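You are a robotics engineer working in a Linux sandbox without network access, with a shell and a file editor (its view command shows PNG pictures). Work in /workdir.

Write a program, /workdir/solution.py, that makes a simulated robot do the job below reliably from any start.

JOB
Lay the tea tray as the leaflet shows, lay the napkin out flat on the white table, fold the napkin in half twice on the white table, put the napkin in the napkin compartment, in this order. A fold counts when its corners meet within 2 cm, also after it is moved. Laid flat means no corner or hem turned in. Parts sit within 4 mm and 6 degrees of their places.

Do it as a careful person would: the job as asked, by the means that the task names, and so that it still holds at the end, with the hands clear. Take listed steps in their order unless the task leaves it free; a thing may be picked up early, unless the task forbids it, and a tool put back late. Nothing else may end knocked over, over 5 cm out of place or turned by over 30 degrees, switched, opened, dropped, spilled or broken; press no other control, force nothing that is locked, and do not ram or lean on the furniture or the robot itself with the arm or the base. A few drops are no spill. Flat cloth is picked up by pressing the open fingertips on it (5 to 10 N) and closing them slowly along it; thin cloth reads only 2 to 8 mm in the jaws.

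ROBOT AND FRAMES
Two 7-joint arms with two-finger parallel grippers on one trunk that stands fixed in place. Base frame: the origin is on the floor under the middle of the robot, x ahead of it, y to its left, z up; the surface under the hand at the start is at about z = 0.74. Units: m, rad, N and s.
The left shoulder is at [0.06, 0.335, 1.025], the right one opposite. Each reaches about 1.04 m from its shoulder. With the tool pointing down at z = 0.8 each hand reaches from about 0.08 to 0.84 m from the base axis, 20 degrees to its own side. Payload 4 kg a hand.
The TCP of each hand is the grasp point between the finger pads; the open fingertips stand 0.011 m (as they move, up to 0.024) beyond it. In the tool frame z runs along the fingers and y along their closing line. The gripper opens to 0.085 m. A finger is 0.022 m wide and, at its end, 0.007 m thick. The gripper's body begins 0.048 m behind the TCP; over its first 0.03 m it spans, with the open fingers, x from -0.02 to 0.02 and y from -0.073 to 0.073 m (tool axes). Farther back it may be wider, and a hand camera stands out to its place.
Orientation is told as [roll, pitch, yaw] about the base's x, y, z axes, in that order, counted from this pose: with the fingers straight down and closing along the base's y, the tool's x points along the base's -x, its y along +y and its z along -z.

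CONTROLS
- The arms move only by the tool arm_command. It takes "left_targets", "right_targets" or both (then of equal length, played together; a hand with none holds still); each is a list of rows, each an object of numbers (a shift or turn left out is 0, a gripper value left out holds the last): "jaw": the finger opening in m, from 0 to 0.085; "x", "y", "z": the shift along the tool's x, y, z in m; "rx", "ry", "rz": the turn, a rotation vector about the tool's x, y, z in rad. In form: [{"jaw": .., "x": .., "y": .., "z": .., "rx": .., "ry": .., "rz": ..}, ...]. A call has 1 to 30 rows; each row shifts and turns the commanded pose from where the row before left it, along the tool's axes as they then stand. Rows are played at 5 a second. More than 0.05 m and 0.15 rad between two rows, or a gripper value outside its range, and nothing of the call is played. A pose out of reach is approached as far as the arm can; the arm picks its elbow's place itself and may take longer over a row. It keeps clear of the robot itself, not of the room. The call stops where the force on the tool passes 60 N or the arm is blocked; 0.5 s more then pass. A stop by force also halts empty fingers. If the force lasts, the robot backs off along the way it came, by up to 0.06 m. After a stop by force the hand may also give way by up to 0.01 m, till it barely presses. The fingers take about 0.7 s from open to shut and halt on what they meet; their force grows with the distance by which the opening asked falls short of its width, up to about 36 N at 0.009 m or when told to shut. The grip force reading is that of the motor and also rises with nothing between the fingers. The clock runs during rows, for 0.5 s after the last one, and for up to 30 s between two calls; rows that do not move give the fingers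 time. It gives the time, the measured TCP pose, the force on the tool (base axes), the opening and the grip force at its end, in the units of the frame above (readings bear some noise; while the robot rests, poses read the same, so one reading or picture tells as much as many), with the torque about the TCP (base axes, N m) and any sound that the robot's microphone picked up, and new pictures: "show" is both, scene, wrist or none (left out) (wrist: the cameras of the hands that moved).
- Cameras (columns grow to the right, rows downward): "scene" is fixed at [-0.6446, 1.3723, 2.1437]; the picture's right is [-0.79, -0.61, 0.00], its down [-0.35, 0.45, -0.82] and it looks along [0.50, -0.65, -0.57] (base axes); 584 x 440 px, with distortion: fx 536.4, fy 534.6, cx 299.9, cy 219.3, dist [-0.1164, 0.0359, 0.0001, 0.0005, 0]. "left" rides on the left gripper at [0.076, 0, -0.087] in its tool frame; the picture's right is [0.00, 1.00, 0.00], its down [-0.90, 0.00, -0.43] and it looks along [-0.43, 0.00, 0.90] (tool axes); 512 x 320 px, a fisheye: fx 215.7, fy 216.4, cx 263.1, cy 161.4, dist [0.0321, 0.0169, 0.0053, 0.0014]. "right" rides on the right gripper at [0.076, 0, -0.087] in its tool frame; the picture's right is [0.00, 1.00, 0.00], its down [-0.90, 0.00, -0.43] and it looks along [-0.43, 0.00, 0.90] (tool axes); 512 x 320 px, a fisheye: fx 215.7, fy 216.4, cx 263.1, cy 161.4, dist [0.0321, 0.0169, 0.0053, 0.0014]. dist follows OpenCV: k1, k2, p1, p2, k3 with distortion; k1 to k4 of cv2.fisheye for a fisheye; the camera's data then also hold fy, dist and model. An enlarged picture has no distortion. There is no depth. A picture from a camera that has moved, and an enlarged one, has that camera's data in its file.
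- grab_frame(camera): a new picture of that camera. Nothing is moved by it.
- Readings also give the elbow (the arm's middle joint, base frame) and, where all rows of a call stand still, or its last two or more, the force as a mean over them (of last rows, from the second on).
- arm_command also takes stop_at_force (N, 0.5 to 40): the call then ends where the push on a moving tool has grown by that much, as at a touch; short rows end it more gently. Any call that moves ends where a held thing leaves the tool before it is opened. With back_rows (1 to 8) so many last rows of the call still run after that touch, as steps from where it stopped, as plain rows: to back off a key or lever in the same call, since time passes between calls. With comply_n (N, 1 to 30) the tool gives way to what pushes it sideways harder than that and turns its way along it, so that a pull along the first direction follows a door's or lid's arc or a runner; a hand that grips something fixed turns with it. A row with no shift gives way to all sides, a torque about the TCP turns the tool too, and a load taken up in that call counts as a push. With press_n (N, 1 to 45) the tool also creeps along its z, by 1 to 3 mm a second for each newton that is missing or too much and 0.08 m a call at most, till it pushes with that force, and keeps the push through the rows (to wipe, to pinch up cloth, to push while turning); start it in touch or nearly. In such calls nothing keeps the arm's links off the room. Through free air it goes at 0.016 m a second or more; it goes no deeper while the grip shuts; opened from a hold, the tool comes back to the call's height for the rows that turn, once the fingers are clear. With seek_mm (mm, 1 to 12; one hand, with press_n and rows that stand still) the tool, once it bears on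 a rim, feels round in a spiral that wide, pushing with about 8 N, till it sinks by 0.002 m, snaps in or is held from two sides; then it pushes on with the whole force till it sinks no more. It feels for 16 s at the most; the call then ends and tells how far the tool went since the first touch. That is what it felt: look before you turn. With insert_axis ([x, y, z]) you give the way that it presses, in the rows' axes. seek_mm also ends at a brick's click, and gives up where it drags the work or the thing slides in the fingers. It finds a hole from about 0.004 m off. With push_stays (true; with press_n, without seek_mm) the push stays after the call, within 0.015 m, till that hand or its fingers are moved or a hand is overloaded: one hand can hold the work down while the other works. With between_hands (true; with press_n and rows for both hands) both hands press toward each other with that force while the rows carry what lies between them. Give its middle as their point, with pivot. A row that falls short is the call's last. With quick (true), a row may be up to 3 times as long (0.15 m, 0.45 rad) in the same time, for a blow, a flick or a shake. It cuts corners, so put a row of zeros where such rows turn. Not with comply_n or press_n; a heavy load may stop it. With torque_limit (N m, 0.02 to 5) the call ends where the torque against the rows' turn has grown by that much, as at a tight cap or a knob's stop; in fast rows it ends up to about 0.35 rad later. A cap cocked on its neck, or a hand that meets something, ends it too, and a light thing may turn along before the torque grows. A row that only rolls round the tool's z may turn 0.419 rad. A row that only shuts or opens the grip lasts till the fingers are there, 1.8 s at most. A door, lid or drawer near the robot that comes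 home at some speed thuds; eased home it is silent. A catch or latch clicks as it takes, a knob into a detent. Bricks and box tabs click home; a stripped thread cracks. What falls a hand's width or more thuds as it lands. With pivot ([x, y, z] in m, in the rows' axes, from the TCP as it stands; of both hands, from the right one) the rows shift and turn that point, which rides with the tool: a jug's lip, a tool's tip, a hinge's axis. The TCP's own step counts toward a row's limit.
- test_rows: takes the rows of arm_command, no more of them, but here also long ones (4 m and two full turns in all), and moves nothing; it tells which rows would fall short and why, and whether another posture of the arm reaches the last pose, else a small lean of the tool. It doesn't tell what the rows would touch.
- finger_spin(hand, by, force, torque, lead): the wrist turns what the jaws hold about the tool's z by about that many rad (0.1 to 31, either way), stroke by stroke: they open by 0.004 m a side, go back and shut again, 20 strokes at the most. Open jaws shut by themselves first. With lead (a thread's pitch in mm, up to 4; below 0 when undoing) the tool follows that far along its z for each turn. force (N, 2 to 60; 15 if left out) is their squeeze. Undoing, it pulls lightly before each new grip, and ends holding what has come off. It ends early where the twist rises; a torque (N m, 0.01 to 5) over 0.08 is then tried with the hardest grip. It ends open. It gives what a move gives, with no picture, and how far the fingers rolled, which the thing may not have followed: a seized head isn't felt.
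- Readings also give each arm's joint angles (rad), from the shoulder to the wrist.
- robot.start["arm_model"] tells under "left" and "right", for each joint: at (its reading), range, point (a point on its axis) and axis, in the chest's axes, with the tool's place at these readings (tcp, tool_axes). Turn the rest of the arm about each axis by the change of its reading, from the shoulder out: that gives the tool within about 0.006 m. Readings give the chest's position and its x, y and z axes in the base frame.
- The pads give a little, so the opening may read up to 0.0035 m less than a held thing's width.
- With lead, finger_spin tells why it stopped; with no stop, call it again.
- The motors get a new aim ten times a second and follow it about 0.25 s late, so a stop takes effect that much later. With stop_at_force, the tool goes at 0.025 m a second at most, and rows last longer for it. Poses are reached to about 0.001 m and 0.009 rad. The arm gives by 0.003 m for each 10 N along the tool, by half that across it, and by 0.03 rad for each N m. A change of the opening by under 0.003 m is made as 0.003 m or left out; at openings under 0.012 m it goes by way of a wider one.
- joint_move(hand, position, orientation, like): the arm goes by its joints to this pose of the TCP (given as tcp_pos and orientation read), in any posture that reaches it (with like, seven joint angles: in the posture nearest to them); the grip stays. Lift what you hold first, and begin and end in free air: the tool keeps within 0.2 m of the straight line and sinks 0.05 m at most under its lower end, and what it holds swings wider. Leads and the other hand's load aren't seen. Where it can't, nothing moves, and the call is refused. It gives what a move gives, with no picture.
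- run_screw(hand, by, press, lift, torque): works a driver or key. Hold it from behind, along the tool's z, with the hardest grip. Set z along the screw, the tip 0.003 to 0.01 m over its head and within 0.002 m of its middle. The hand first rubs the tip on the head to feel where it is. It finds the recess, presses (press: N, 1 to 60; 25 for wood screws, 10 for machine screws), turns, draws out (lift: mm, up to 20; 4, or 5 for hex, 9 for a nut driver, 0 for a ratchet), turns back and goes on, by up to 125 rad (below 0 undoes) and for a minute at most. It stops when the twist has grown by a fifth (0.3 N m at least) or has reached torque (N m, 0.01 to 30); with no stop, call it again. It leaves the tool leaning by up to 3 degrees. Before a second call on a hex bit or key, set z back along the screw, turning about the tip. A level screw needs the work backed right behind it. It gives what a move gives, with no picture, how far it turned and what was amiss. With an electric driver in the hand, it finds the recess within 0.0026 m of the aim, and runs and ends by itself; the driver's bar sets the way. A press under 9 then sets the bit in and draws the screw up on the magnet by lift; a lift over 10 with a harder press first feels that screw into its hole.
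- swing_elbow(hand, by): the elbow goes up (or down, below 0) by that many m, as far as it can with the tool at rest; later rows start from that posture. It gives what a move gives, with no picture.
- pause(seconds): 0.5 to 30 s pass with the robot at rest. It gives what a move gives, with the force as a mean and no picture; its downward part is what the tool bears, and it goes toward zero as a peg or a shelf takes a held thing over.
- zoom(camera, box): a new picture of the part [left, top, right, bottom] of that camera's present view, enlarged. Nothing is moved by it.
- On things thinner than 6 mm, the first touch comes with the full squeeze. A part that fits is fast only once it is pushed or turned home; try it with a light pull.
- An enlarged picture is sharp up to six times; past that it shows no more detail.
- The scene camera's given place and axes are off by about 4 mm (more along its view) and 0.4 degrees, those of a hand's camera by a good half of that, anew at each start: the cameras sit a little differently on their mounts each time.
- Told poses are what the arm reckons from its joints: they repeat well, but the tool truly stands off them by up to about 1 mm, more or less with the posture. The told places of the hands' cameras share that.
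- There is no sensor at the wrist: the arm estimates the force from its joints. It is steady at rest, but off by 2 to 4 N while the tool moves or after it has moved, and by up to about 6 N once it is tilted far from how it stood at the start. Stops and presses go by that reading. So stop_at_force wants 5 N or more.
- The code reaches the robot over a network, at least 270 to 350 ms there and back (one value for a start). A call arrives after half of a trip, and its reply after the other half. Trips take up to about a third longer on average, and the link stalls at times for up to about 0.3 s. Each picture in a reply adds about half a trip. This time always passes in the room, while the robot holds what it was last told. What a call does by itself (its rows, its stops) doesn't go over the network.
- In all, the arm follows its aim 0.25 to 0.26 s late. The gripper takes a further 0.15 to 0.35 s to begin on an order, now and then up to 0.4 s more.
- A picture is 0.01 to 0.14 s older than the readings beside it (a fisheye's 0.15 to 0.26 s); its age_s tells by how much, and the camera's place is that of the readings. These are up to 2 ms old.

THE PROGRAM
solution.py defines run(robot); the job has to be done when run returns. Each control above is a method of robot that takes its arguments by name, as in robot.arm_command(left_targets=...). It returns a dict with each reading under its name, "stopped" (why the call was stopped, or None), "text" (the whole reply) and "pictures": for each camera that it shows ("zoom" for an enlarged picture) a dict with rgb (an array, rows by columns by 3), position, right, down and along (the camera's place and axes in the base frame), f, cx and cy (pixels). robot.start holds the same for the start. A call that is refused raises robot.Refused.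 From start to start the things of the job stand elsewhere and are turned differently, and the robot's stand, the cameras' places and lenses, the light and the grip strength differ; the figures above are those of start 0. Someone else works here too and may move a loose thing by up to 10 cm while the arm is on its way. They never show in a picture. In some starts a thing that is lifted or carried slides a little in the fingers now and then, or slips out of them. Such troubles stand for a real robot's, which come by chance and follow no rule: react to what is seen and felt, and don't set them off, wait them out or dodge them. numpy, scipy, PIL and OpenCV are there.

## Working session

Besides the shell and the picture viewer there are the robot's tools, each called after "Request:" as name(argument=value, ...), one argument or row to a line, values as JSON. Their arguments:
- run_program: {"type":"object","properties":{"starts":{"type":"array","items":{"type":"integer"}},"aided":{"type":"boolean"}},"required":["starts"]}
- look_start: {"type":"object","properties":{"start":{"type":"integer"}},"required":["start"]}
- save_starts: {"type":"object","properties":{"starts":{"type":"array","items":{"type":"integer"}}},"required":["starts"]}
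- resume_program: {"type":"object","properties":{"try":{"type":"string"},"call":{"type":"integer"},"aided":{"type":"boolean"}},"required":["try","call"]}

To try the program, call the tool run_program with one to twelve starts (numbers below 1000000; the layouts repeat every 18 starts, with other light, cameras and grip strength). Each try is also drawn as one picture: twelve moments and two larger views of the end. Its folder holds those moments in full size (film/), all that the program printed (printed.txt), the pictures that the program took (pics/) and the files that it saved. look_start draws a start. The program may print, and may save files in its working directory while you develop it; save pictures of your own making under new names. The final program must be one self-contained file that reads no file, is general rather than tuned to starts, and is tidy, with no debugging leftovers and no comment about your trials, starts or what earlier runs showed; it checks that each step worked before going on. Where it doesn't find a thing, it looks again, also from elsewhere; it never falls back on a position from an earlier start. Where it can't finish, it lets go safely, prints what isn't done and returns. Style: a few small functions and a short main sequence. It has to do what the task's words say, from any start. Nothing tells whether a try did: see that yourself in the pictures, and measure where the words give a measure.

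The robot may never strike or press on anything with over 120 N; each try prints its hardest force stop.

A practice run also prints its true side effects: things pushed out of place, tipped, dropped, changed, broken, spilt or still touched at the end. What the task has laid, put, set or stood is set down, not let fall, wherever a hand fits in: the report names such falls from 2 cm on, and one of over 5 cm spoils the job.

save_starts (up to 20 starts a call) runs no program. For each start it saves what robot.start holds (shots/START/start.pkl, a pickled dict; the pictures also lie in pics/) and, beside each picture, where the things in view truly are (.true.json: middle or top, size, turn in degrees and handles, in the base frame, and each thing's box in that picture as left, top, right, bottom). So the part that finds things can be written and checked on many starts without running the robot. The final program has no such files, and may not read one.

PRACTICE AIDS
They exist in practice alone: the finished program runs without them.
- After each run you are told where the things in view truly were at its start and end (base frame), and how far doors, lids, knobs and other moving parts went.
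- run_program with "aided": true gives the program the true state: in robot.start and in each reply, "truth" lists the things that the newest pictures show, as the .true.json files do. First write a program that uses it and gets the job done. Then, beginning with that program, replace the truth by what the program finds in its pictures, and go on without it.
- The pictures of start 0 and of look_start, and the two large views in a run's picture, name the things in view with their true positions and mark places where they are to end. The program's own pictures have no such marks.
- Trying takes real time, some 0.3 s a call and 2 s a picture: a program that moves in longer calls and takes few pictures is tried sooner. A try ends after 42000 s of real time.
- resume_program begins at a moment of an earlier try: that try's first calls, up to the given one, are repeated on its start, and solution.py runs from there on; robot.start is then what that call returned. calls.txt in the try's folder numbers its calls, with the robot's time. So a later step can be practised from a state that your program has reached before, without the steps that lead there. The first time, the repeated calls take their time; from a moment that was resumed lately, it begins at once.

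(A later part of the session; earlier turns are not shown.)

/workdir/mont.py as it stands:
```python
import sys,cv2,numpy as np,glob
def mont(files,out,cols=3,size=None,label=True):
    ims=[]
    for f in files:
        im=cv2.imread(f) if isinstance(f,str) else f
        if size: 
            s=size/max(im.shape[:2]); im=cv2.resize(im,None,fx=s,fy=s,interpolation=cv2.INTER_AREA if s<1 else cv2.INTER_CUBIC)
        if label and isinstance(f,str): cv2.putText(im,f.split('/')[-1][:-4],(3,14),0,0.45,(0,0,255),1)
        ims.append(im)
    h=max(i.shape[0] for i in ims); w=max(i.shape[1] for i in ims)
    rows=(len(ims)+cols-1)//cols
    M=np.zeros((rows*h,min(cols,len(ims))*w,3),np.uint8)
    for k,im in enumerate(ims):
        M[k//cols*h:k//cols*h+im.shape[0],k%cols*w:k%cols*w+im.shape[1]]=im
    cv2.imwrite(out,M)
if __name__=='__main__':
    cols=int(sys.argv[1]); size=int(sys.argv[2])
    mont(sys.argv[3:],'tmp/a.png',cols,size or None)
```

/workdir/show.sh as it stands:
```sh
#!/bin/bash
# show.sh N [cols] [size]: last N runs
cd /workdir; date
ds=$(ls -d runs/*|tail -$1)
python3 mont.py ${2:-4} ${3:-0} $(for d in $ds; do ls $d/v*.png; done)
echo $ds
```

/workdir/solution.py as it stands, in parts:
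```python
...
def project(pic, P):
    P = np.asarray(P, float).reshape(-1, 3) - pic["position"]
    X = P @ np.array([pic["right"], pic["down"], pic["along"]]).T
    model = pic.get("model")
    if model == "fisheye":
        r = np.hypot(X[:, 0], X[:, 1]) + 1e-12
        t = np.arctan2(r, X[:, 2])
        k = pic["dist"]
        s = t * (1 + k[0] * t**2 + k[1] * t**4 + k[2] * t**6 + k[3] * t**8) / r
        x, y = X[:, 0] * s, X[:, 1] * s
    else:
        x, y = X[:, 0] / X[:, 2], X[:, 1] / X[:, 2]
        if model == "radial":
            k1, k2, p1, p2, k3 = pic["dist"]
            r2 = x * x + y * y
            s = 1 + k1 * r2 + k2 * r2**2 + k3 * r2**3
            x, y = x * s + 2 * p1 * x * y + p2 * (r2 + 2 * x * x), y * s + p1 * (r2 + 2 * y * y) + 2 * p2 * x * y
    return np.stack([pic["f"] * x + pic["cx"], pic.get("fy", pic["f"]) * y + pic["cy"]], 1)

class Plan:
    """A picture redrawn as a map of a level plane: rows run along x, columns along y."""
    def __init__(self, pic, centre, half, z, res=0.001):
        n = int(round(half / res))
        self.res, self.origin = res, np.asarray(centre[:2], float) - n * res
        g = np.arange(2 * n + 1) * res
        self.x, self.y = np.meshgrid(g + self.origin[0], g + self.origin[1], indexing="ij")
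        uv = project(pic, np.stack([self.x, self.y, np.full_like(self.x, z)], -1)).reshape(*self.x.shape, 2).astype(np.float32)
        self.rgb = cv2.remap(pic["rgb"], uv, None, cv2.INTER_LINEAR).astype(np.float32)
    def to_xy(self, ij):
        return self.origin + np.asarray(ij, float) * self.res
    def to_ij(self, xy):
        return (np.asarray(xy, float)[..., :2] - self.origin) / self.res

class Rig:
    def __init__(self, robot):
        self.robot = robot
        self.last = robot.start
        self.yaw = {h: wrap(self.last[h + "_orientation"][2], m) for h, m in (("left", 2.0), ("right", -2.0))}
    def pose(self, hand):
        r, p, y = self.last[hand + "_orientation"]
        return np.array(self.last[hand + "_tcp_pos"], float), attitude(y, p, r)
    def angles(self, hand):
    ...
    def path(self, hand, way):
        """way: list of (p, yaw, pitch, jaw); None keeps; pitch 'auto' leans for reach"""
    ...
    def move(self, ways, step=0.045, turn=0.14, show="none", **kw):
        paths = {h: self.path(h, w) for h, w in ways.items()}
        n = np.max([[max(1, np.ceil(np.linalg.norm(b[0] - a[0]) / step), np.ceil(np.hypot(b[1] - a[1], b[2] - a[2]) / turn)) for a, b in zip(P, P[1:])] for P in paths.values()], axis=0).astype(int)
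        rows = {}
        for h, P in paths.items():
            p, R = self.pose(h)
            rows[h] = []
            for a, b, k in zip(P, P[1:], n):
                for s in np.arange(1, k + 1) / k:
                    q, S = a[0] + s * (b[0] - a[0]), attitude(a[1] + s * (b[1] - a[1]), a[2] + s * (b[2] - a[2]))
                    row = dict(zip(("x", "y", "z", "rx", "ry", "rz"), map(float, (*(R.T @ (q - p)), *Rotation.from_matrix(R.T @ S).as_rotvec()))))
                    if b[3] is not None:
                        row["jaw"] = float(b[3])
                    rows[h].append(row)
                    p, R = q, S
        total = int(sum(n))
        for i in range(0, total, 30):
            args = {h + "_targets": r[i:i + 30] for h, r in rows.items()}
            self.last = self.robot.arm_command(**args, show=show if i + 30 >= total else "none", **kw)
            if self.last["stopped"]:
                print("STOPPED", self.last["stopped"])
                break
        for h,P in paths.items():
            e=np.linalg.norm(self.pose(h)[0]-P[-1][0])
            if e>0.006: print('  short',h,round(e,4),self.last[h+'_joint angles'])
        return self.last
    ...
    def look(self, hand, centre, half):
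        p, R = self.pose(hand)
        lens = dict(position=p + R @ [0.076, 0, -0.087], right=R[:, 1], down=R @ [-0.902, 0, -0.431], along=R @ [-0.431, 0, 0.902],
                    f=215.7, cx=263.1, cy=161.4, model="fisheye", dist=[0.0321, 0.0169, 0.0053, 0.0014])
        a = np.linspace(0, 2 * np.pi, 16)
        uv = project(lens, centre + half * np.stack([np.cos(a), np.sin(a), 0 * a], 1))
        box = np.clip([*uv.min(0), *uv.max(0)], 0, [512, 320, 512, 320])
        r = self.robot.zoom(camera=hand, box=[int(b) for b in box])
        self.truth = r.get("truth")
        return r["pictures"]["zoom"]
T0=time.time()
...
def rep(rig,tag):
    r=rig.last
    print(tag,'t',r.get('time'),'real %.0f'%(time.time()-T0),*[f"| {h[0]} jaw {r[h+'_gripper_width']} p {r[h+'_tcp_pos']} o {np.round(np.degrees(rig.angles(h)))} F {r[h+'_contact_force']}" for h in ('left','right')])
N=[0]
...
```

Request:
resume_program(
  try="006_start7",
  call=10,
  aided=true,
)

```text
start 7: the program ran to its end; ended at 45 s after 10 calls; force stops 0; side effects: tt napkin is still touched; picture: runs/007_start7/film.png
truly, at the start (base frame, m): coaster middle [0.618, -0.35, 0.748], turned -149.0 degrees; teacup middle [0.797, -0.225, 0.773], turned -95.0 degrees; teacup cover middle [0.496, -0.379, 0.753], turned 51.0 degrees; sugar pot middle [0.604, -0.241, 0.761], turned 2.0 degrees; sugar pot lid middle [0.63, -0.475, 0.753], turned 136.0 degrees; creamer middle [0.423, -0.244, 0.766], turned 80.0 degrees; napkin middle [0.423, 0.24, 0.76], its own corners [[0.477, 0.258, 0.741], [0.423, 0.329, 0.744], [0.374, 0.301, 0.741], [0.437, 0.124, 0.778]], 24% lying open; white table top [0.645, 0.12, 0.74], turned 90.0 degrees; napkin compartment top [0.445, -0.08,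 0.746], turned -90.0 degrees; tea tray middle [0.505, -0.08, 0.749], turned -90.0 degrees; leaflet middle [0.862, 0.088, 0.873], turned -90.0 degrees
truly, at the end (base frame, m): coaster middle [0.618, -0.35, 0.748], turned -149.0 degrees; teacup middle [0.797, -0.225, 0.773], turned -95.0 degrees; teacup cover middle [0.496, -0.379, 0.753], turned 51.0 degrees; sugar pot middle [0.604, -0.241, 0.761], turned 2.0 degrees; sugar pot lid middle [0.63, -0.475, 0.753], turned 136.0 degrees; creamer middle [0.423, -0.244, 0.766], turned 80.0 degrees; napkin middle [0.457, 0.412, 0.75], its own corners [[0.539, 0.336, 0.742], [0.381, 0.463, 0.765], [0.595, 0.391, 0.759], [0.383, 0.452, 0.758]], 34% lying open; white table top [0.645, 0.12, 0.74], turned 90.0 degrees; napkin compartment top [0.445, -0.08, 0.746], turned -90.0 degrees; leaflet middle [0.862, 0.088, 0.873], turned -90.0 degrees; tea tray middle [0.505, -0.08, 0.749], turned -90.0 degrees
  VIEW 0 kite [[0.496, 0.183, 0.743], [0.458, 0.367, 0.741], [0.444, 0.541, 0.759], [0.436, 0.372, 0.741]] 0.54 top 0.769
[[0.467 0.554]
 [0.464 0.541]
 [0.448 0.54 ]
 [0.382 0.441]
 [0.401 0.411]
 [0.413 0.355]
 [0.426 0.344]
 [0.422 0.332]
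 [0.432 0.31 ]
 [0.421 0.291]
 [0.453 0.234]
 [0.498 0.194]
 [0.556 0.264]
 [0.55  0.387]
 [0.48  0.548]]
  short right 0.2599 [0.801, 1.122, -0.323, 0.049, 0.099, 1.822, 0.927]
  short right 0.2655 [0.831, 1.143, -0.29, 0.019, 0.113, 1.831, 0.949]
down t 27.6 real 151 | l jaw 0.0017 p [0.457, 0.5408, 0.7725] o [0. 0.] F [-0.4, 0.4, 0.9] | r jaw 0.0299 p [0.5009, 0.234, 1.0263] o [-74.  13.] F [-0.3, -0.7, 0.0]
pinched None t 31.0 real 170 | l jaw 0.0017 p [0.4571, 0.5408, 0.7724] o [0. 0.] F [-0.4, 0.3, 0.9] | r jaw 0.0 p [0.5002, 0.2382, 1.0062] o [-74.  12.] F [-0.5, -0.5, -0.4]
dist 0.2832958052646636
hung2 t 35.1 real 200 | l jaw 0.0017 p [0.3247, 0.4034, 1.0306] o [90.  0.] F [-1.1, 0.0, -2.0] | r jaw 0.0 p [0.3248, 0.1203, 1.0293] o [-90.   0.] F [0.1, 0.2, -0.9]
laid2 t 39.1 real 229 | l jaw 0.0017 p [0.5951, 0.4025, 0.7725] o [90. -0.] F [-1.7, -0.9, -1.4] | r jaw 0.0 p [0.593, 0.1217, 0.7716] o [-90.   2.] F [-0.4, -0.5, -0.6]
  VIEW 1 tri [[0.539, 0.336, 0.742], [0.381, 0.463, 0.765], [0.595, 0.391, 0.759], [0.383, 0.452, 0.758]] 0.34 top 0.784
```

```bash
cd /workdir; ./show.sh 1; cat $(ls -d runs/*|tail -1)/calls.txt
```

```text
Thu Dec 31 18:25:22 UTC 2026
runs/007_start7
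1 1.5 s arm_command
2 3.5 s swing_elbow
3 3.9 s zoom
4 6.3 s arm_command
5 7.6 s arm_command
6 10.8 s arm_command
7 14.0 s arm_command
8 17.9 s arm_command
9 21.4 s arm_command
10 21.8 s zoom
11 22.5 s zoom
12 25.3 s arm_command
13 26.4 s arm_command
14 27.6 s arm_command
15 31.0 s arm_command
16 35.1 s arm_command
17 39.1 s arm_command
18 41.4 s arm_command
19 44.2 s arm_command
20 44.5 s zoom
```

View /workdir/tmp/a.png

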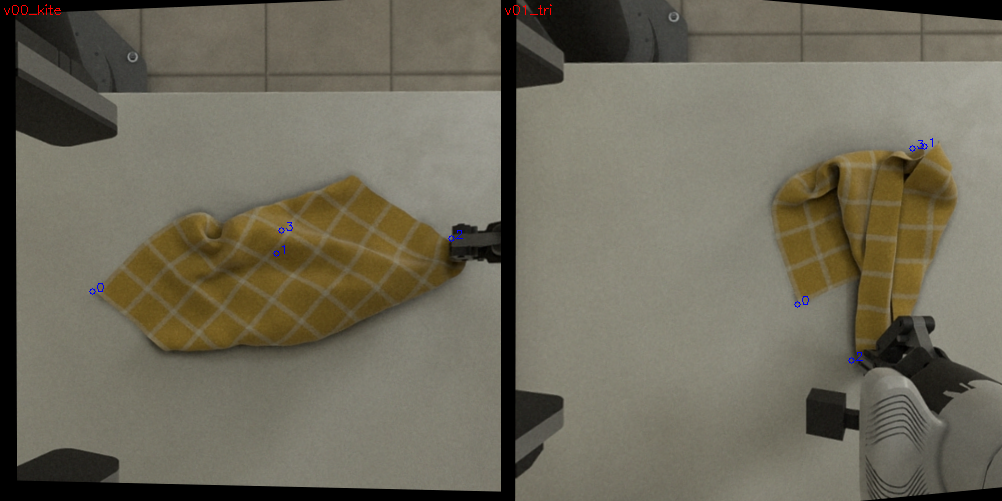

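```bash
cd /workdir; cat > src/base.py <<'E'
import time
from collections import namedtuple

import cv2
import numpy as np
from scipy.spatial.transform import Rotation

HANDS = ("left", "right")
SIDE = {"left": 1, "right": -1}
SHOULDER = {h: np.array([0.06, 0.335 * SIDE[h], 1.025]) for h in HANDS}
WRIST = 0.31          # TCP to wrist centre
REACH = 0.715         # shoulder to wrist centre, with the elbow still bent
DOWN = np.diag([-1.0, 1.0, -1.0])
TABLE_Z = 0.74

# tilt is a level vector: the way the fingers lean, as long as the angle
Pose = namedtuple("Pose", "p yaw tilt jaw", defaults=((0.0, 0.0), None))


def unit(v):
    return np.asarray(v, float) / (np.linalg.norm(v) + 1e-12)


def heading(v):
    return float(np.arctan2(v[1], v[0]))


def toward(angle):
    return np.array([np.cos(angle), np.sin(angle)])


def wrap(a, middle=0.0, period=2 * np.pi):
    return (a - middle + period / 2) % period - period / 2 + middle


def at(xy, z):
    return np.array([xy[0], xy[1], z])


def raised(pose, dz):
    return pose._replace(p=pose.p + [0, 0, dz])


def axes(pose):
    lean = Rotation.from_rotvec([pose.tilt[1], -pose.tilt[0], 0.0])
    return (lean * Rotation.from_euler("z", pose.yaw)).as_matrix() @ DOWN


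def arm_span(hand, pose):
    """From the shoulder to the wrist centre."""
    return pose.p - WRIST * axes(pose)[:, 2] - SHOULDER[hand]


def mid_yaw(hand, pose):
    """The yaw at which the wrist is in the middle of its range."""
    return heading(arm_span(hand, pose)) + np.pi * SIDE[hand]


def in_reach(hand, pose):
    """The pose, leaned away from the shoulder as far as the arm needs."""
    out = unit((pose.p - SHOULDER[hand])[:2])
    while np.linalg.norm(arm_span(hand, pose)) > REACH and np.linalg.norm(pose.tilt) < 1.3:
        pose = pose._replace(tilt=pose.tilt + 0.004 * out)
    return pose


def blend(a, b, s):
    return Pose(*(np.asarray(u) + s * (np.asarray(v) - u) for u, v in zip(a[:3], b[:3])), b.jaw)


def project(pic, P):
    P = np.asarray(P, float).reshape(-1, 3) - pic["position"]
    X = P @ np.array([pic["right"], pic["down"], pic["along"]]).T
    model = pic.get("model")
    if model == "fisheye":
        r = np.hypot(X[:, 0], X[:, 1]) + 1e-12
        t = np.arctan2(r, X[:, 2])
        k = pic["dist"]
        s = t * (1 + k[0] * t**2 + k[1] * t**4 + k[2] * t**6 + k[3] * t**8) / r
        x, y = X[:, 0] * s, X[:, 1] * s
    else:
        x, y = X[:, 0] / X[:, 2], X[:, 1] / X[:, 2]
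        if model == "radial":
            k1, k2, p1, p2, k3 = pic["dist"]
            r2 = x * x + y * y
            s = 1 + k1 * r2 + k2 * r2**2 + k3 * r2**3
            x, y = x * s + 2 * p1 * x * y + p2 * (r2 + 2 * x * x), y * s + p1 * (r2 + 2 * y * y) + 2 * p2 * x * y
    return np.stack([pic["f"] * x + pic["cx"], pic.get("fy", pic["f"]) * y + pic["cy"]], 1)

class Plan:
    """A picture redrawn as a map of a level plane: rows run along x, columns along y."""
    def __init__(self, pic, centre, half, z, res=0.001):
        n = int(round(half / res))
        self.res, self.origin = res, np.asarray(centre[:2], float) - n * res
        g = np.arange(2 * n + 1) * res
        self.x, self.y = np.meshgrid(g + self.origin[0], g + self.origin[1], indexing="ij")
        uv = project(pic, np.stack([self.x, self.y, np.full_like(self.x, z)], -1)).reshape(*self.x.shape, 2).astype(np.float32)
        self.rgb = cv2.remap(pic["rgb"], uv, None, cv2.INTER_LINEAR).astype(np.float32)
    def to_xy(self, ij):
        return self.origin + np.asarray(ij, float) * self.res
    def to_ij(self, xy):
        return (np.asarray(xy, float)[..., :2] - self.origin) / self.res

class Rig:
    def __init__(self, robot):
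        self.robot = robot
        self.last = robot.start

    def pose(self, hand):
        R = Rotation.from_euler("xyz", self.last[hand + "_orientation"]).as_matrix() @ DOWN
        pose = Pose(np.array(self.last[hand + "_tcp_pos"], float), 0.0, unit(R[:2, 2]) * np.arctan2(np.hypot(*R[:2, 2]), -R[2, 2]))
        rest = axes(pose).T @ R
        turned = mid_yaw(hand, pose) - SIDE[hand] * self.last[hand + "_joint angles"][6]
        return pose._replace(yaw=wrap(-heading(rest[:, 0]), turned))

    def width(self, hand):
        return self.last[hand + "_gripper_width"]

    def rows(self, ways, step):
        """Rows that take the hands through their ways of poses, in step with each other."""
        ways = {h: [self.pose(h), *way] for h, way in ways.items()}
        rows = {h: [] for h in ways}
        now = {h: way[0] for h, way in ways.items()}
        for legs in zip(*(zip(way, way[1:]) for way in ways.values())):
            count = max(max(np.linalg.norm(b.p - a.p) / step, np.hypot(b.yaw - a.yaw, np.linalg.norm(np.subtract(b.tilt, a.tilt))) / 0.14) for a, b in legs)
            count = max(1, int(np.ceil(count)))
            while True:
                stops = {h: [now[h]] + [in_reach(h, blend(a, b, (k + 1) / count)) for k in range(count)] for h, (a, b) in zip(ways, legs)}
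                new = {h: [row_between(a, b) for a, b in zip(s, s[1:])] for h, s in stops.items()}
                if count > 90 or max(np.linalg.norm([r["rx"], r["ry"], r["rz"]]) for n in new.values() for r in n) < 0.148:
                    break
                count += 1
            for h in ways:
                rows[h] += new[h]
                now[h] = stops[h][-1]
        return rows

    def move(self, ways, step=0.047, **options):
        rows = self.rows(ways, step)
        for i in range(0, max(map(len, rows.values())), 30):
            self.last = self.robot.arm_command(**{h + "_targets": r[i:i + 30] for h, r in rows.items()}, **options)
            if self.last["stopped"]:
                print("STOPPED", self.last["stopped"])
                return False
        for h, way in ways.items():
            e = np.linalg.norm(self.pose(h).p - way[-1].p)
            if e > 0.008: print('  SHORT', h, round(e, 4), self.last[h + '_joint angles'], [l for l in self.last['text'].split('\n') if 'row' in l])
        return all(np.linalg.norm(self.pose(h).p - way[-1].p) < 0.008 for h, way in ways.items())

    def go(self, hand, *way, **options):
        return self.move({hand: way}, **options)

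    def look(self, hand, centre, half):
        pose = self.pose(hand)
        R = axes(pose)
        lens = dict(position=pose.p + R @ [0.076, 0, -0.087], right=R[:, 1], down=R @ [-0.902, 0, -0.431], along=R @ [-0.431, 0, 0.902],
                    f=215.7, cx=263.1, cy=161.4, model="fisheye", dist=[0.0321, 0.0169, 0.0053, 0.0014])
        a = np.linspace(0, 2 * np.pi, 16)
        uv = project(lens, centre + half * np.stack([np.cos(a), np.sin(a), 0 * a], 1))
        box = np.clip([*uv.min(0), *uv.max(0)], 0, [512, 320, 512, 320])
        r = self.robot.zoom(camera=hand, box=[int(b) for b in box])
        self.truth = r.get("truth")
        return r["pictures"]["zoom"]


def row_between(a, b):
    R = axes(a)
    move = (*(R.T @ (b.p - a.p)), *Rotation.from_matrix(R.T @ axes(b)).as_rotvec())
    row = dict(zip(("x", "y", "z", "rx", "ry", "rz"), map(float, move)))
    return row if b.jaw is None else {**row, "jaw": float(b.jaw)}


def settle_arms(rig):
    """Bring both arms into one known posture: elbows up, wrists in the middle of their range."""
    for h in ("right", "left"):
        s = SIDE[h]
        rig.last = rig.robot.joint_move(hand=h, position=[0.41, 0.30 * s, 1.10], orientation=[0.0, 0.0, s * np.pi / 2],
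                                        like=[0.1, 0.1, 0.0, 1.5, 0.0, 1.5, 1.5])
E
cat > src/dev.py <<'E'
T0=time.time()
def tr(rig,name):
    t=[t for t in (getattr(rig,'truth',None) or rig.robot.start['truth']) if t['name']==name]
    return t[0] if t else None
def log(*a):
    with open('log.txt','a') as f: print(*a,file=f)
import builtins
def print(*a,**k):
    if 'file' in k: builtins.print(*a,**k)
    else: log(*a)
def rep(rig,tag,hands=HANDS):
    r=rig.last
    log(tag,'t',r.get('time'),'real %.0f'%(time.time()-T0),*[f"| {h[0]} jaw {r[h+'_gripper_width']} p {r[h+'_tcp_pos']} yaw {np.degrees(rig.pose(h).yaw):.0f} tilt {np.round(np.degrees(rig.pose(h).tilt))} F {r[h+'_contact_force']}" for h in hands])
N=[0]
def cloth_mask(plan):
    rgb=cv2.GaussianBlur(plan.rgb,(0,0),0.7)
    g=rgb.sum(2); sat=1-rgb.min(2)/(rgb.max(2)+1)
    white=np.median(rgb[(sat<0.25)&(g>200)],0)
    c=rgb/white
    m=((1-c[...,2]/(c[...,:2].mean(2)+1e-3))>0.35)&(c[...,0]<1.5*c[...,1])&(c[...,0]>0.3)
    m=cv2.morphologyEx(m.astype(np.uint8),cv2.MORPH_OPEN,np.ones((2,2),np.uint8))
    m=cv2.morphologyEx(m,cv2.MORPH_CLOSE,cv2.getStructuringElement(cv2.MORPH_ELLIPSE,(11,11)))
    c=max(cv2.findContours(m,cv2.RETR_EXTERNAL,cv2.CHAIN_APPROX_NONE)[0],key=cv2.contourArea)
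    m[:]=0; cv2.drawContours(m,[c],-1,1,-1)
    return m,plan.to_xy(c[:,0,::-1])
def view(rig,hand,c,half=0.22,tag='',z=0.743):
    pic=rig.look(hand,at(c,0.74),half)
    plan=Plan(pic,c,half+0.03,z,max(0.0004,min(0.001,(half+0.03)/250)))
    n=tr(rig,'napkin')
    im=np.ascontiguousarray(plan.rgb[...,::-1].astype(np.uint8))
    if n:
        log('  VIEW',N[0],tag,n['own_corners'],n['lies_open'],'top',n['top_z'])
        for k,q in enumerate(n['own_corners']):
            i,j=plan.to_ij(q); cv2.circle(im,(int(j),int(i)),3,(255,0,0),1); cv2.putText(im,str(k),(int(j)+4,int(i)),0,0.4,(255,0,0))
    cv2.imwrite(f'v{N[0]:02d}_{tag}.png',im); N[0]+=1
    return Plan(pic,c,half+0.03,z)
def inward(plan,m,q,r=0.03):
    w=(m>0)&(np.hypot(plan.x-q[0],plan.y-q[1])<r)
    return unit([plan.x[w].mean()-q[0],plan.y[w].mean()-q[1]]), w.sum()*1e-6/(np.pi*r*r)

BALLS=np.array([[0,0.02,-0.005,0.02],[0,-0.02,-0.005,0.02],[0,0.04,-0.06,0.027],[0,-0.04,-0.06,0.027],[0,0,-0.11,0.045],[0,0,-0.18,0.048],[0,0,-0.25,0.05],[0,0,-0.31,0.065],[0.076,0,-0.095,0.028],[0.06,0.025,-0.17,0.03],[0.06,-0.025,-0.17,0.03],[-0.05,0,-0.11,0.025]])
def balls(pose):
    return pose.p+BALLS[:,:3]@axes(pose).T
def gap(a,b):
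    return (np.linalg.norm(balls(a)[:,None]-balls(b),axis=2)-BALLS[:,3]-BALLS[:,3,None]).min()
def tip_pose(xy,z,yaw,pitch,roll=0.0):
    """fingertips (shut) on the point; pitch>0 leans the fingers away from the camera"""
    tilt=pitch*toward(yaw)+roll*toward(yaw+np.pi/2)
    pose=Pose(np.zeros(3),yaw,tilt)
    return pose._replace(p=at(xy,z+0.011*abs(np.sin(pitch)))-axes(pose)@[0,0,0.024])
def grip_options(hand,xy,closing,turn=0.0):
    out=[]
    for k in range(-3,4):
        yaw=wrap(closing+np.pi/2,0,np.pi)+k*np.pi
        for pitch in np.radians(np.arange(-40,36,5.0)):
            pose=tip_pose(xy,0.741,yaw,pitch)
            off=[abs(yaw+t-mid_yaw(hand,pose)) for t in (0,turn)]
            if np.linalg.norm(arm_span(hand,pose))<REACH-0.005 and off[0]<2.95:
                out.append((abs(pitch)+0.05*off[0]+3*max(0,off[1]-2.7),pose))
    return sorted(out,key=lambda o:o[0])
def choose(spots):
    opts={h:grip_options(h,*s) for h,s in spots.items()}
    if len(opts)==1: return {h:o[0][1] for h,o in opts.items()}
    c,a,b=min(((ca+cb+40*max(0,0.035-gap(a,b)),a,b) for ca,a in opts['left'] for cb,b in opts['right']),key=lambda o:o[0])
    log('  choose cost %.2f gap %.3f'%(c,gap(a,b)))
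    return {'left':a,'right':b}
def pinch(rig,G,jaw=0.03,press=7,n=3):
    rig.move({h:[raised(g,0.09)._replace(jaw=jaw),raised(g,0.012),raised(g,0.001)] for h,g in G.items()})
    rows=[{'jaw':jaw}]*2+[{'jaw':float(j)} for j in np.linspace(jaw,0,n+1)[1:]]
    rig.last=rig.robot.arm_command(**{h+'_targets':rows for h in G},press_n=press)
    rep(rig,'pinched '+str(rig.last['stopped']),G)
    return all(rig.width(h)>0.001 for h in G)
def park(h,ty): return Pose(np.array([0.41,0.55 if h=='left' else ty-0.25,1.0]),SIDE[h]*np.pi/2)
def over(c,z=1.02): return Pose(at(c+np.array([0.0,0.0]),z),np.pi/2,0.0*toward(0))._replace(p=at(c+np.array([0,-0.0]),z),tilt=-0.2*toward(np.pi/2))
def release(rig,hands,jaw=0.03):
    rig.move({h:[rig.pose(h)._replace(jaw=jaw)]+[raised(rig.pose(h),0.06)] for h in hands})
def look_pose(c,z=1.02):
    return Pose(at(c+np.array([0.0,0.02]),z),np.pi/2,-0.2*toward(np.pi/2),0.085)
E
cat > src/e5.py <<'E'
def lay2(rig,tx,ty,dist,drop,yaws,xend=None):
    xend=xend or tx-0.02
    zt=0.765+drop+0.02
    x0=xend-drop-0.03
    def P(x,z): return {'left':Pose(np.array([x,ty+dist,z]),yaws['left']),'right':Pose(np.array([x,ty,z]),yaws['right'])}
    def seq(*ps): return {h:[p[h] for p in ps] for h in HANDS}
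    up={h:raised(rig.pose(h),0.12) for h in HANDS}
    ok=rig.move(seq(up,P(x0,zt)))
    rep(rig,'hung2')
    if ok: rig.move(seq(P(x0,zt-0.03),P(xend-0.05,0.80),P(xend,0.772)),step=0.04)
    rep(rig,'laid2')
def run(robot):
    rig = Rig(robot)
    tx,ty=tr(rig,'white table')['top'][:2]
    c=np.array(tr(rig,'napkin')['centre'][:2])
    settle_arms(rig)
    log(rig.last['left_joint angles'],rig.last['right_joint angles']); rep(rig,'settled')
    rig.move({'left':[look_pose(c,0.98)],'right':[park('right',ty)]})
    plan=view(rig,'left',c,0.15,'heap')
    m,cont=cloth_mask(plan)
    C=[]
    for q in tr(rig,'napkin')['own_corners']:
        q=np.array(q); k=np.argmin(np.linalg.norm(cont-q[:2],axis=1))
        d,f=inward(plan,m,cont[k])
        C.append((np.linalg.norm(cont[k]-q[:2])*30+f+(q[2]-0.741)*20,cont[k],d))
    k=min(range(4),key=lambda k:C[k][0]+C[k-1][0]+10*max(0,0.14-np.linalg.norm(C[k][1]-C[k-1][1])))
    pair=sorted([C[k],C[k-1]],key=lambda c:-(c[1][1]-0.3*c[1][0]))
    log('pair',k,pair)
    spots={h:(c[1]+0.022*c[2],heading(c[2])+np.pi/2,wrap(np.pi+SIDE[h]*np.pi/4-heading(c[2]))) for h,c in zip(HANDS,pair)}
    G=choose(spots)
    rig.go('left',raised(G['left'],0.15))
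    if pinch(rig,G):
        lay2(rig,tx,ty,0.245,0.265,{h:G[h].yaw+spots[h][2] for h in HANDS})
    release(rig,HANDS)
    c=np.array([tx-0.15,ty+0.13])
    rig.move({'left':[look_pose(c)],'right':[park('right',ty)]})
    view(rig,'left',c,0.21,'flat')
    rep(rig,'end')
E
cat > mock.py <<'E'
"""Kinematic stand-in: checks row limits, reach and joint ranges; replays one picture."""
import pickle,json,numpy as np,sys,glob,cv2
from scipy.spatial.transform import Rotation as Ro
DOWN=np.diag([-1.,1,-1])
class Mock:
    class Refused(Exception): pass
    def __init__(s,start):
        d=pickle.load(open(f'/workdir/shots/{start}/start.pkl','rb')); s.start=d; s.m=d['arm_model']
        T={}
        for c in ('scene','left','right'):
            for t in json.load(open(f'/workdir/shots/{start}/pics/000_{c}.true.json'))['things']: T[t['name']]=t
        d['truth']=list(T.values()); s.q={h:np.array(s.m[h]['at']) for h in ('left','right')}; s.jaw={'left':.085,'right':.085}; s.t=0
    def fk(s,h,q):
        m=s.m[h]; R=np.eye(3); p=np.zeros(3); P=[];A=[]
        for i in range(7):
            a=np.array(m['axis'][i]); a=a/np.linalg.norm(a); o=np.array(m['point'][i])
            P.append(R@o+p); A.append(R@a)
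            Q=Ro.from_rotvec(a*(q[i]-m['at'][i])).as_matrix(); p=p+R@(o-Q@o); R=R@Q
        z=np.array([0,0,1.025])
        return R@m['tcp']+p+z, Ro.from_matrix(R@np.array(m['tool_axes']).T).as_matrix(), np.array(P)+z, np.array(A)
    def ik(s,h,p,R,q):
        lo,hi=np.array(s.m[h]['range']).T
        for _ in range(40):
            c,S,P,A=s.fk(h,q); e=np.r_[p-c,0.3*Ro.from_matrix(R@S.T).as_rotvec()]
            if np.linalg.norm(e)<2e-4: break
            J=np.vstack([np.cross(A,c-P).T,0.3*A.T]); dq=J.T@np.linalg.solve(J@J.T+1e-4*np.eye(6),e)
            free=~(((q+dq)>hi)|((q+dq)<lo))
            if not free.all(): J=J*free; dq=J.T@np.linalg.solve(J@J.T+1e-4*np.eye(6),e)
            q=np.clip(q+dq*min(1,0.3/abs(dq).max()),lo,hi)
        return q,np.linalg.norm(e)
    def reply(s,text=''):
        r={'stopped':None,'text':text,'time':round(s.t,1),'truth':s.start['truth'],'pictures':{}}
        for h in s.q:
            p,R,P,A=s.fk(h,s.q[h]); r[h+'_tcp_pos']=p.round(4).tolist(); r[h+'_orientation']=Ro.from_matrix(R@DOWN).as_euler('xyz').round(4).tolist()
            r[h+'_gripper_width']=max(s.jaw[h],0.003); r[h+'_joint angles']=s.q[h].round(2).tolist(); r[h+'_contact_force']=[0,0,0]; r[h+'_elbow']=P[3].round(3).tolist()
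        return r
    def arm_command(s,left_targets=None,right_targets=None,**k):
        for h,rows in (('left',left_targets),('right',right_targets)):
            if not rows: continue
            assert len(rows)<=30; p,R=s.fk(h,s.q[h])[:2]
            for i,r in enumerate(rows):
                d=np.array([r.get(a,0) for a in 'xyz']); w=np.array([r.get('r'+a,0) for a in 'xyz']); f=3 if k.get('quick') else 1
                assert np.linalg.norm(d)<=.05*f and np.linalg.norm(w)<=.15*f,(d,w)
                p=p+R@d; R=R@Ro.from_rotvec(w).as_matrix(); s.jaw[h]=r.get('jaw',s.jaw[h])
                s.q[h],e=s.ik(h,p,R,s.q[h])
                lo,hi=np.array(s.m[h]['range']).T
                if e>2e-3 or ((s.q[h]>hi-.01)|(s.q[h]<lo+.01)).any(): print('MOCK limit t=%.0f'%s.t,h,'row',i,p.round(3),round(e,3),s.q[h].round(2))
        s.t+=len(left_targets or right_targets)*.2+.9
        return s.reply()
    def joint_move(s,hand,position,orientation,like=None):
        s.q[hand],e=s.ik(hand,np.array(position),Ro.from_euler('xyz',orientation).as_matrix()@DOWN,np.array(like)); s.t+=3
        return s.reply()
    def swing_elbow(s,hand,by): return s.reply()
    def pause(s,seconds): return s.reply()
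    def zoom(s,camera,box):
        r=s.reply(); r['pictures']={'zoom':s.start['pictures']['left']}; return r
if __name__=='__main__':
    import os,runpy
    os.makedirs('/workdir/tmp/mock',exist_ok=True); os.chdir('/workdir/tmp/mock')
    for st in sys.argv[1:]:
        if os.path.exists('log.txt'): os.remove('log.txt')
        print('== start',st); runpy.run_path('/workdir/solution.py')['run'](Mock(int(st)))
        if os.path.exists('log.txt'): print(open('log.txt').read())
E
cat src/base.py src/dev.py src/e5.py > solution.py; python3 mock.py 14 9 2 7 2>&1 | cut -c1-260
```

```text
== start 14
[0.09, 0.09, 0.01, 1.59, -0.0, 1.46, 1.49] [0.09, 0.09, 0.01, 1.59, -0.0, 1.46, 1.49]
settled t 6 real 0 | l jaw 0.085 p [0.41, 0.3, 1.1] yaw 90 tilt [0. 0.] F [0, 0, 0] | r jaw 0.085 p [0.41, -0.3, 1.1] yaw -90 tilt [0. 0.] F [0, 0, 0]
  VIEW 0 heap [[0.535, 0.169, 0.741], [0.501, 0.224, 0.741], [0.412, 0.097, 0.741], [0.596, 0.047, 0.741]] 0.26 top 0.808
pair 2 [(np.float64(0.4006869563669686), array([0.499, 0.222]), array([-0.29418754, -0.95574771])), (np.float64(0.40111113243388113), array([0.417, 0.097]), array([ 0.97784062, -0.20935073]))]
  choose cost 0.38 gap 0.038
pinched None t 19.0 real 0 | l jaw 0.003 p [0.4944, 0.2069, 0.768] yaw 253 tilt [ -4. -14.] F [0, 0, 0] | r jaw 0.003 p [0.4385, 0.0923, 0.766] yaw -192 tilt [-0. -0.] F [0, 0, 0]
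hung2 t 24.3 real 0 | l jaw 0.003 p [0.28, 0.265, 1.05] yaw 225 tilt [0. 0.] F [0, 0, 0] | r jaw 0.003 p [0.2799, 0.02, 1.05] yaw -45 tilt [0. 0.] F [0, 0, 0]
laid2 t 27.6 real 1 | l jaw 0.003 p [0.575, 0.265, 0.772] yaw 225 tilt [0. 0.] F [0, 0, 0] | r jaw 0.003 p [0.575, 0.02, 0.772] yaw -45 tilt [0. 0.] F [0, 0, 0]
  VIEW 1 flat [[0.535, 0.169, 0.741], [0.501, 0.224, 0.741], [0.412, 0.097, 0.741], [0.596, 0.047, 0.741]] 0.26 top 0.808
end t 33.4 real 1 | l jaw 0.085 p [0.445, 0.17, 1.02] yaw 90 tilt [  0. -11.] F [0, 0, 0] | r jaw 0.03 p [0.4101, -0.23, 1.0] yaw -90 tilt [0. 0.] F [0, 0, 0]

== start 9
[0.09, 0.09, 0.01, 1.59, -0.0, 1.46, 1.49] [0.09, 0.09, 0.01, 1.59, -0.0, 1.46, 1.49]
settled t 6 real 0 | l jaw 0.085 p [0.41, 0.3, 1.1] yaw 90 tilt [0. 0.] F [0, 0, 0] | r jaw 0.085 p [0.41, -0.3, 1.1] yaw -90 tilt [0. 0.] F [0, 0, 0]
  VIEW 0 heap [[0.586, 0.166, 0.741], [0.542, 0.241, 0.741], [0.456, 0.149, 0.741], [0.618, 0.098, 0.741]] 0.25 top 0.807
pair 3 [(np.float64(0.3504647298801939), array([0.458, 0.147]), array([ 0.90875768, -0.41732419])), (np.float64(0.449290865971938), array([0.616, 0.094]), array([-0.70121262, -0.71295222]))]
  choose cost 0.44 gap 0.033
pinched None t 15.6 real 0 | l jaw 0.003 p [0.4706, 0.1412, 0.7683] yaw 155 tilt [18. -8.] F [0, 0, 0] | r jaw 0.003 p [0.6005, 0.0783, 0.766] yaw -135 tilt [0. 0.] F [0, 0, 0]
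hung2 t 19.9 real 0 | l jaw 0.003 p [0.43, 0.315, 1.05] yaw 45 tilt [0. 0.] F [0, 0, 0] | r jaw 0.003 p [0.43, 0.07, 1.05] yaw -225 tilt [0. 0.] F [0, 0, 0]
laid2 t 23.2 real 0 | l jaw 0.003 p [0.725, 0.315, 0.772] yaw 45 tilt [0. 0.] F [0, 0, 0] | r jaw 0.003 p [0.725, 0.07, 0.772] yaw -225 tilt [11.  6.] F [0, 0, 0]
  VIEW 1 flat [[0.586, 0.166, 0.741], [0.542, 0.241, 0.741], [0.456, 0.149, 0.741], [0.618, 0.098, 0.741]] 0.25 top 0.807
end t 29.0 real 1 | l jaw 0.085 p [0.5949, 0.22, 1.0199] yaw 90 tilt [ -0. -11.] F [0, 0, 0] | r jaw 0.03 p [0.41, -0.1801, 1.0] yaw -90 tilt [0. 0.] F [0, 0, 0]

== start 2
[0.09, 0.09, 0.01, 1.59, -0.0, 1.46, 1.49] [0.09, 0.09, 0.01, 1.59, -0.0, 1.46, 1.49]
settled t 6 real 0 | l jaw 0.085 p [0.41, 0.3, 1.1] yaw 90 tilt [0. 0.] F [0, 0, 0] | r jaw 0.085 p [0.41, -0.3, 1.1] yaw -90 tilt [0. 0.] F [0, 0, 0]
  VIEW 0 heap [[0.624, 0.098, 0.741], [0.577, 0.166, 0.744], [0.513, 0.071, 0.763], [0.655, 0.009, 0.741]] 0.23 top 0.798
pair 2 [(np.float64(0.3712363331574851), array([0.577, 0.166]), array([ 0.11099315, -0.99382117])), (np.float64(0.8805883443470599), array([0.517, 0.072]), array([0.96079164, 0.27727139]))]
  choose cost 1.16 gap 0.033
pinched None t 19.4 real 0 | l jaw 0.003 p [0.5778, 0.1579, 0.7679] yaw 276 tilt [  4. -35.] F [0, 0, 0] | r jaw 0.003 p [0.5302, 0.0757, 0.7683] yaw -164 tilt [19.  6.] F [0, 0, 0]
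hung2 t 24.1 real 1 | l jaw 0.003 p [0.38, 0.265, 1.05] yaw 225 tilt [0. 0.] F [0, 0, 0] | r jaw 0.003 p [0.38, 0.02, 1.05] yaw -45 tilt [0. 0.] F [0, 0, 0]
laid2 t 27.4 real 1 | l jaw 0.003 p [0.675, 0.265, 0.772] yaw 225 tilt [ 0. -0.] F [0, 0, 0] | r jaw 0.003 p [0.6749, 0.02, 0.772] yaw -45 tilt [0. 0.] F [0, 0, 0]
  VIEW 1 flat [[0.624, 0.098, 0.741], [0.577, 0.166, 0.744], [0.513, 0.071, 0.763], [0.655, 0.009, 0.741]] 0.23 top 0.798
end t 33.2 real 1 | l jaw 0.085 p [0.545, 0.17, 1.02] yaw 90 tilt [  0. -11.] F [0, 0, 0] | r jaw 0.03 p [0.41, -0.23, 1.0] yaw -90 tilt [0. 0.] F [0, 0, 0]

== start 7
[0.09, 0.09, 0.01, 1.59, -0.0, 1.46, 1.49] [0.09, 0.09, 0.01, 1.59, -0.0, 1.46, 1.49]
settled t 6 real 0 | l jaw 0.085 p [0.41, 0.3, 1.1] yaw 90 tilt [0. 0.] F [0, 0, 0] | r jaw 0.085 p [0.41, -0.3, 1.1] yaw -90 tilt [0. 0.] F [0, 0, 0]
  VIEW 0 heap [[0.477, 0.258, 0.741], [0.423, 0.329, 0.744], [0.374, 0.301, 0.741], [0.437, 0.124, 0.778]] 0.24 top 0.801
pair 2 [(np.float64(0.45676372441399), array([0.424, 0.329]), array([ 0.7444798 , -0.66764498])), (np.float64(0.29702662674306884), array([0.374, 0.3  ]), array([ 0.07072727, -0.99749569]))]
  choose cost 1.89 gap 0.009
pinched None t 15.4 real 0 | l jaw 0.003 p [0.4387, 0.3157, 0.7669] yaw 138 tilt [ 4. -3.] F [0, 0, 0] | r jaw 0.003 p [0.3766, 0.2626, 0.7675] yaw -86 tilt [-3. 40.] F [0, 0, 0]
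hung2 t 20.7 real 0 | l jaw 0.003 p [0.3298, 0.365, 1.05] yaw 45 tilt [-0. -0.] F [0, 0, 0] | r jaw 0.003 p [0.33, 0.12, 1.05] yaw -225 tilt [0. 0.] F [0, 0, 0]
laid2 t 24.0 real 1 | l jaw 0.003 p [0.625, 0.365, 0.772] yaw 45 tilt [0. 0.] F [0, 0, 0] | r jaw 0.003 p [0.6249, 0.12, 0.772] yaw -225 tilt [2. 2.] F [0, 0, 0]
  VIEW 1 flat [[0.477, 0.258, 0.741], [0.423, 0.329, 0.744], [0.374, 0.301, 0.741], [0.437, 0.124, 0.778]] 0.24 top 0.801
end t 29.8 real 1 | l jaw 0.085 p [0.495, 0.27, 1.02] yaw 90 tilt [  0. -11.] F [0, 0, 0] | r jaw 0.03 p [0.41, -0.13, 1.0] yaw -90 tilt [0. 0.] F [0, 0, 0]
```

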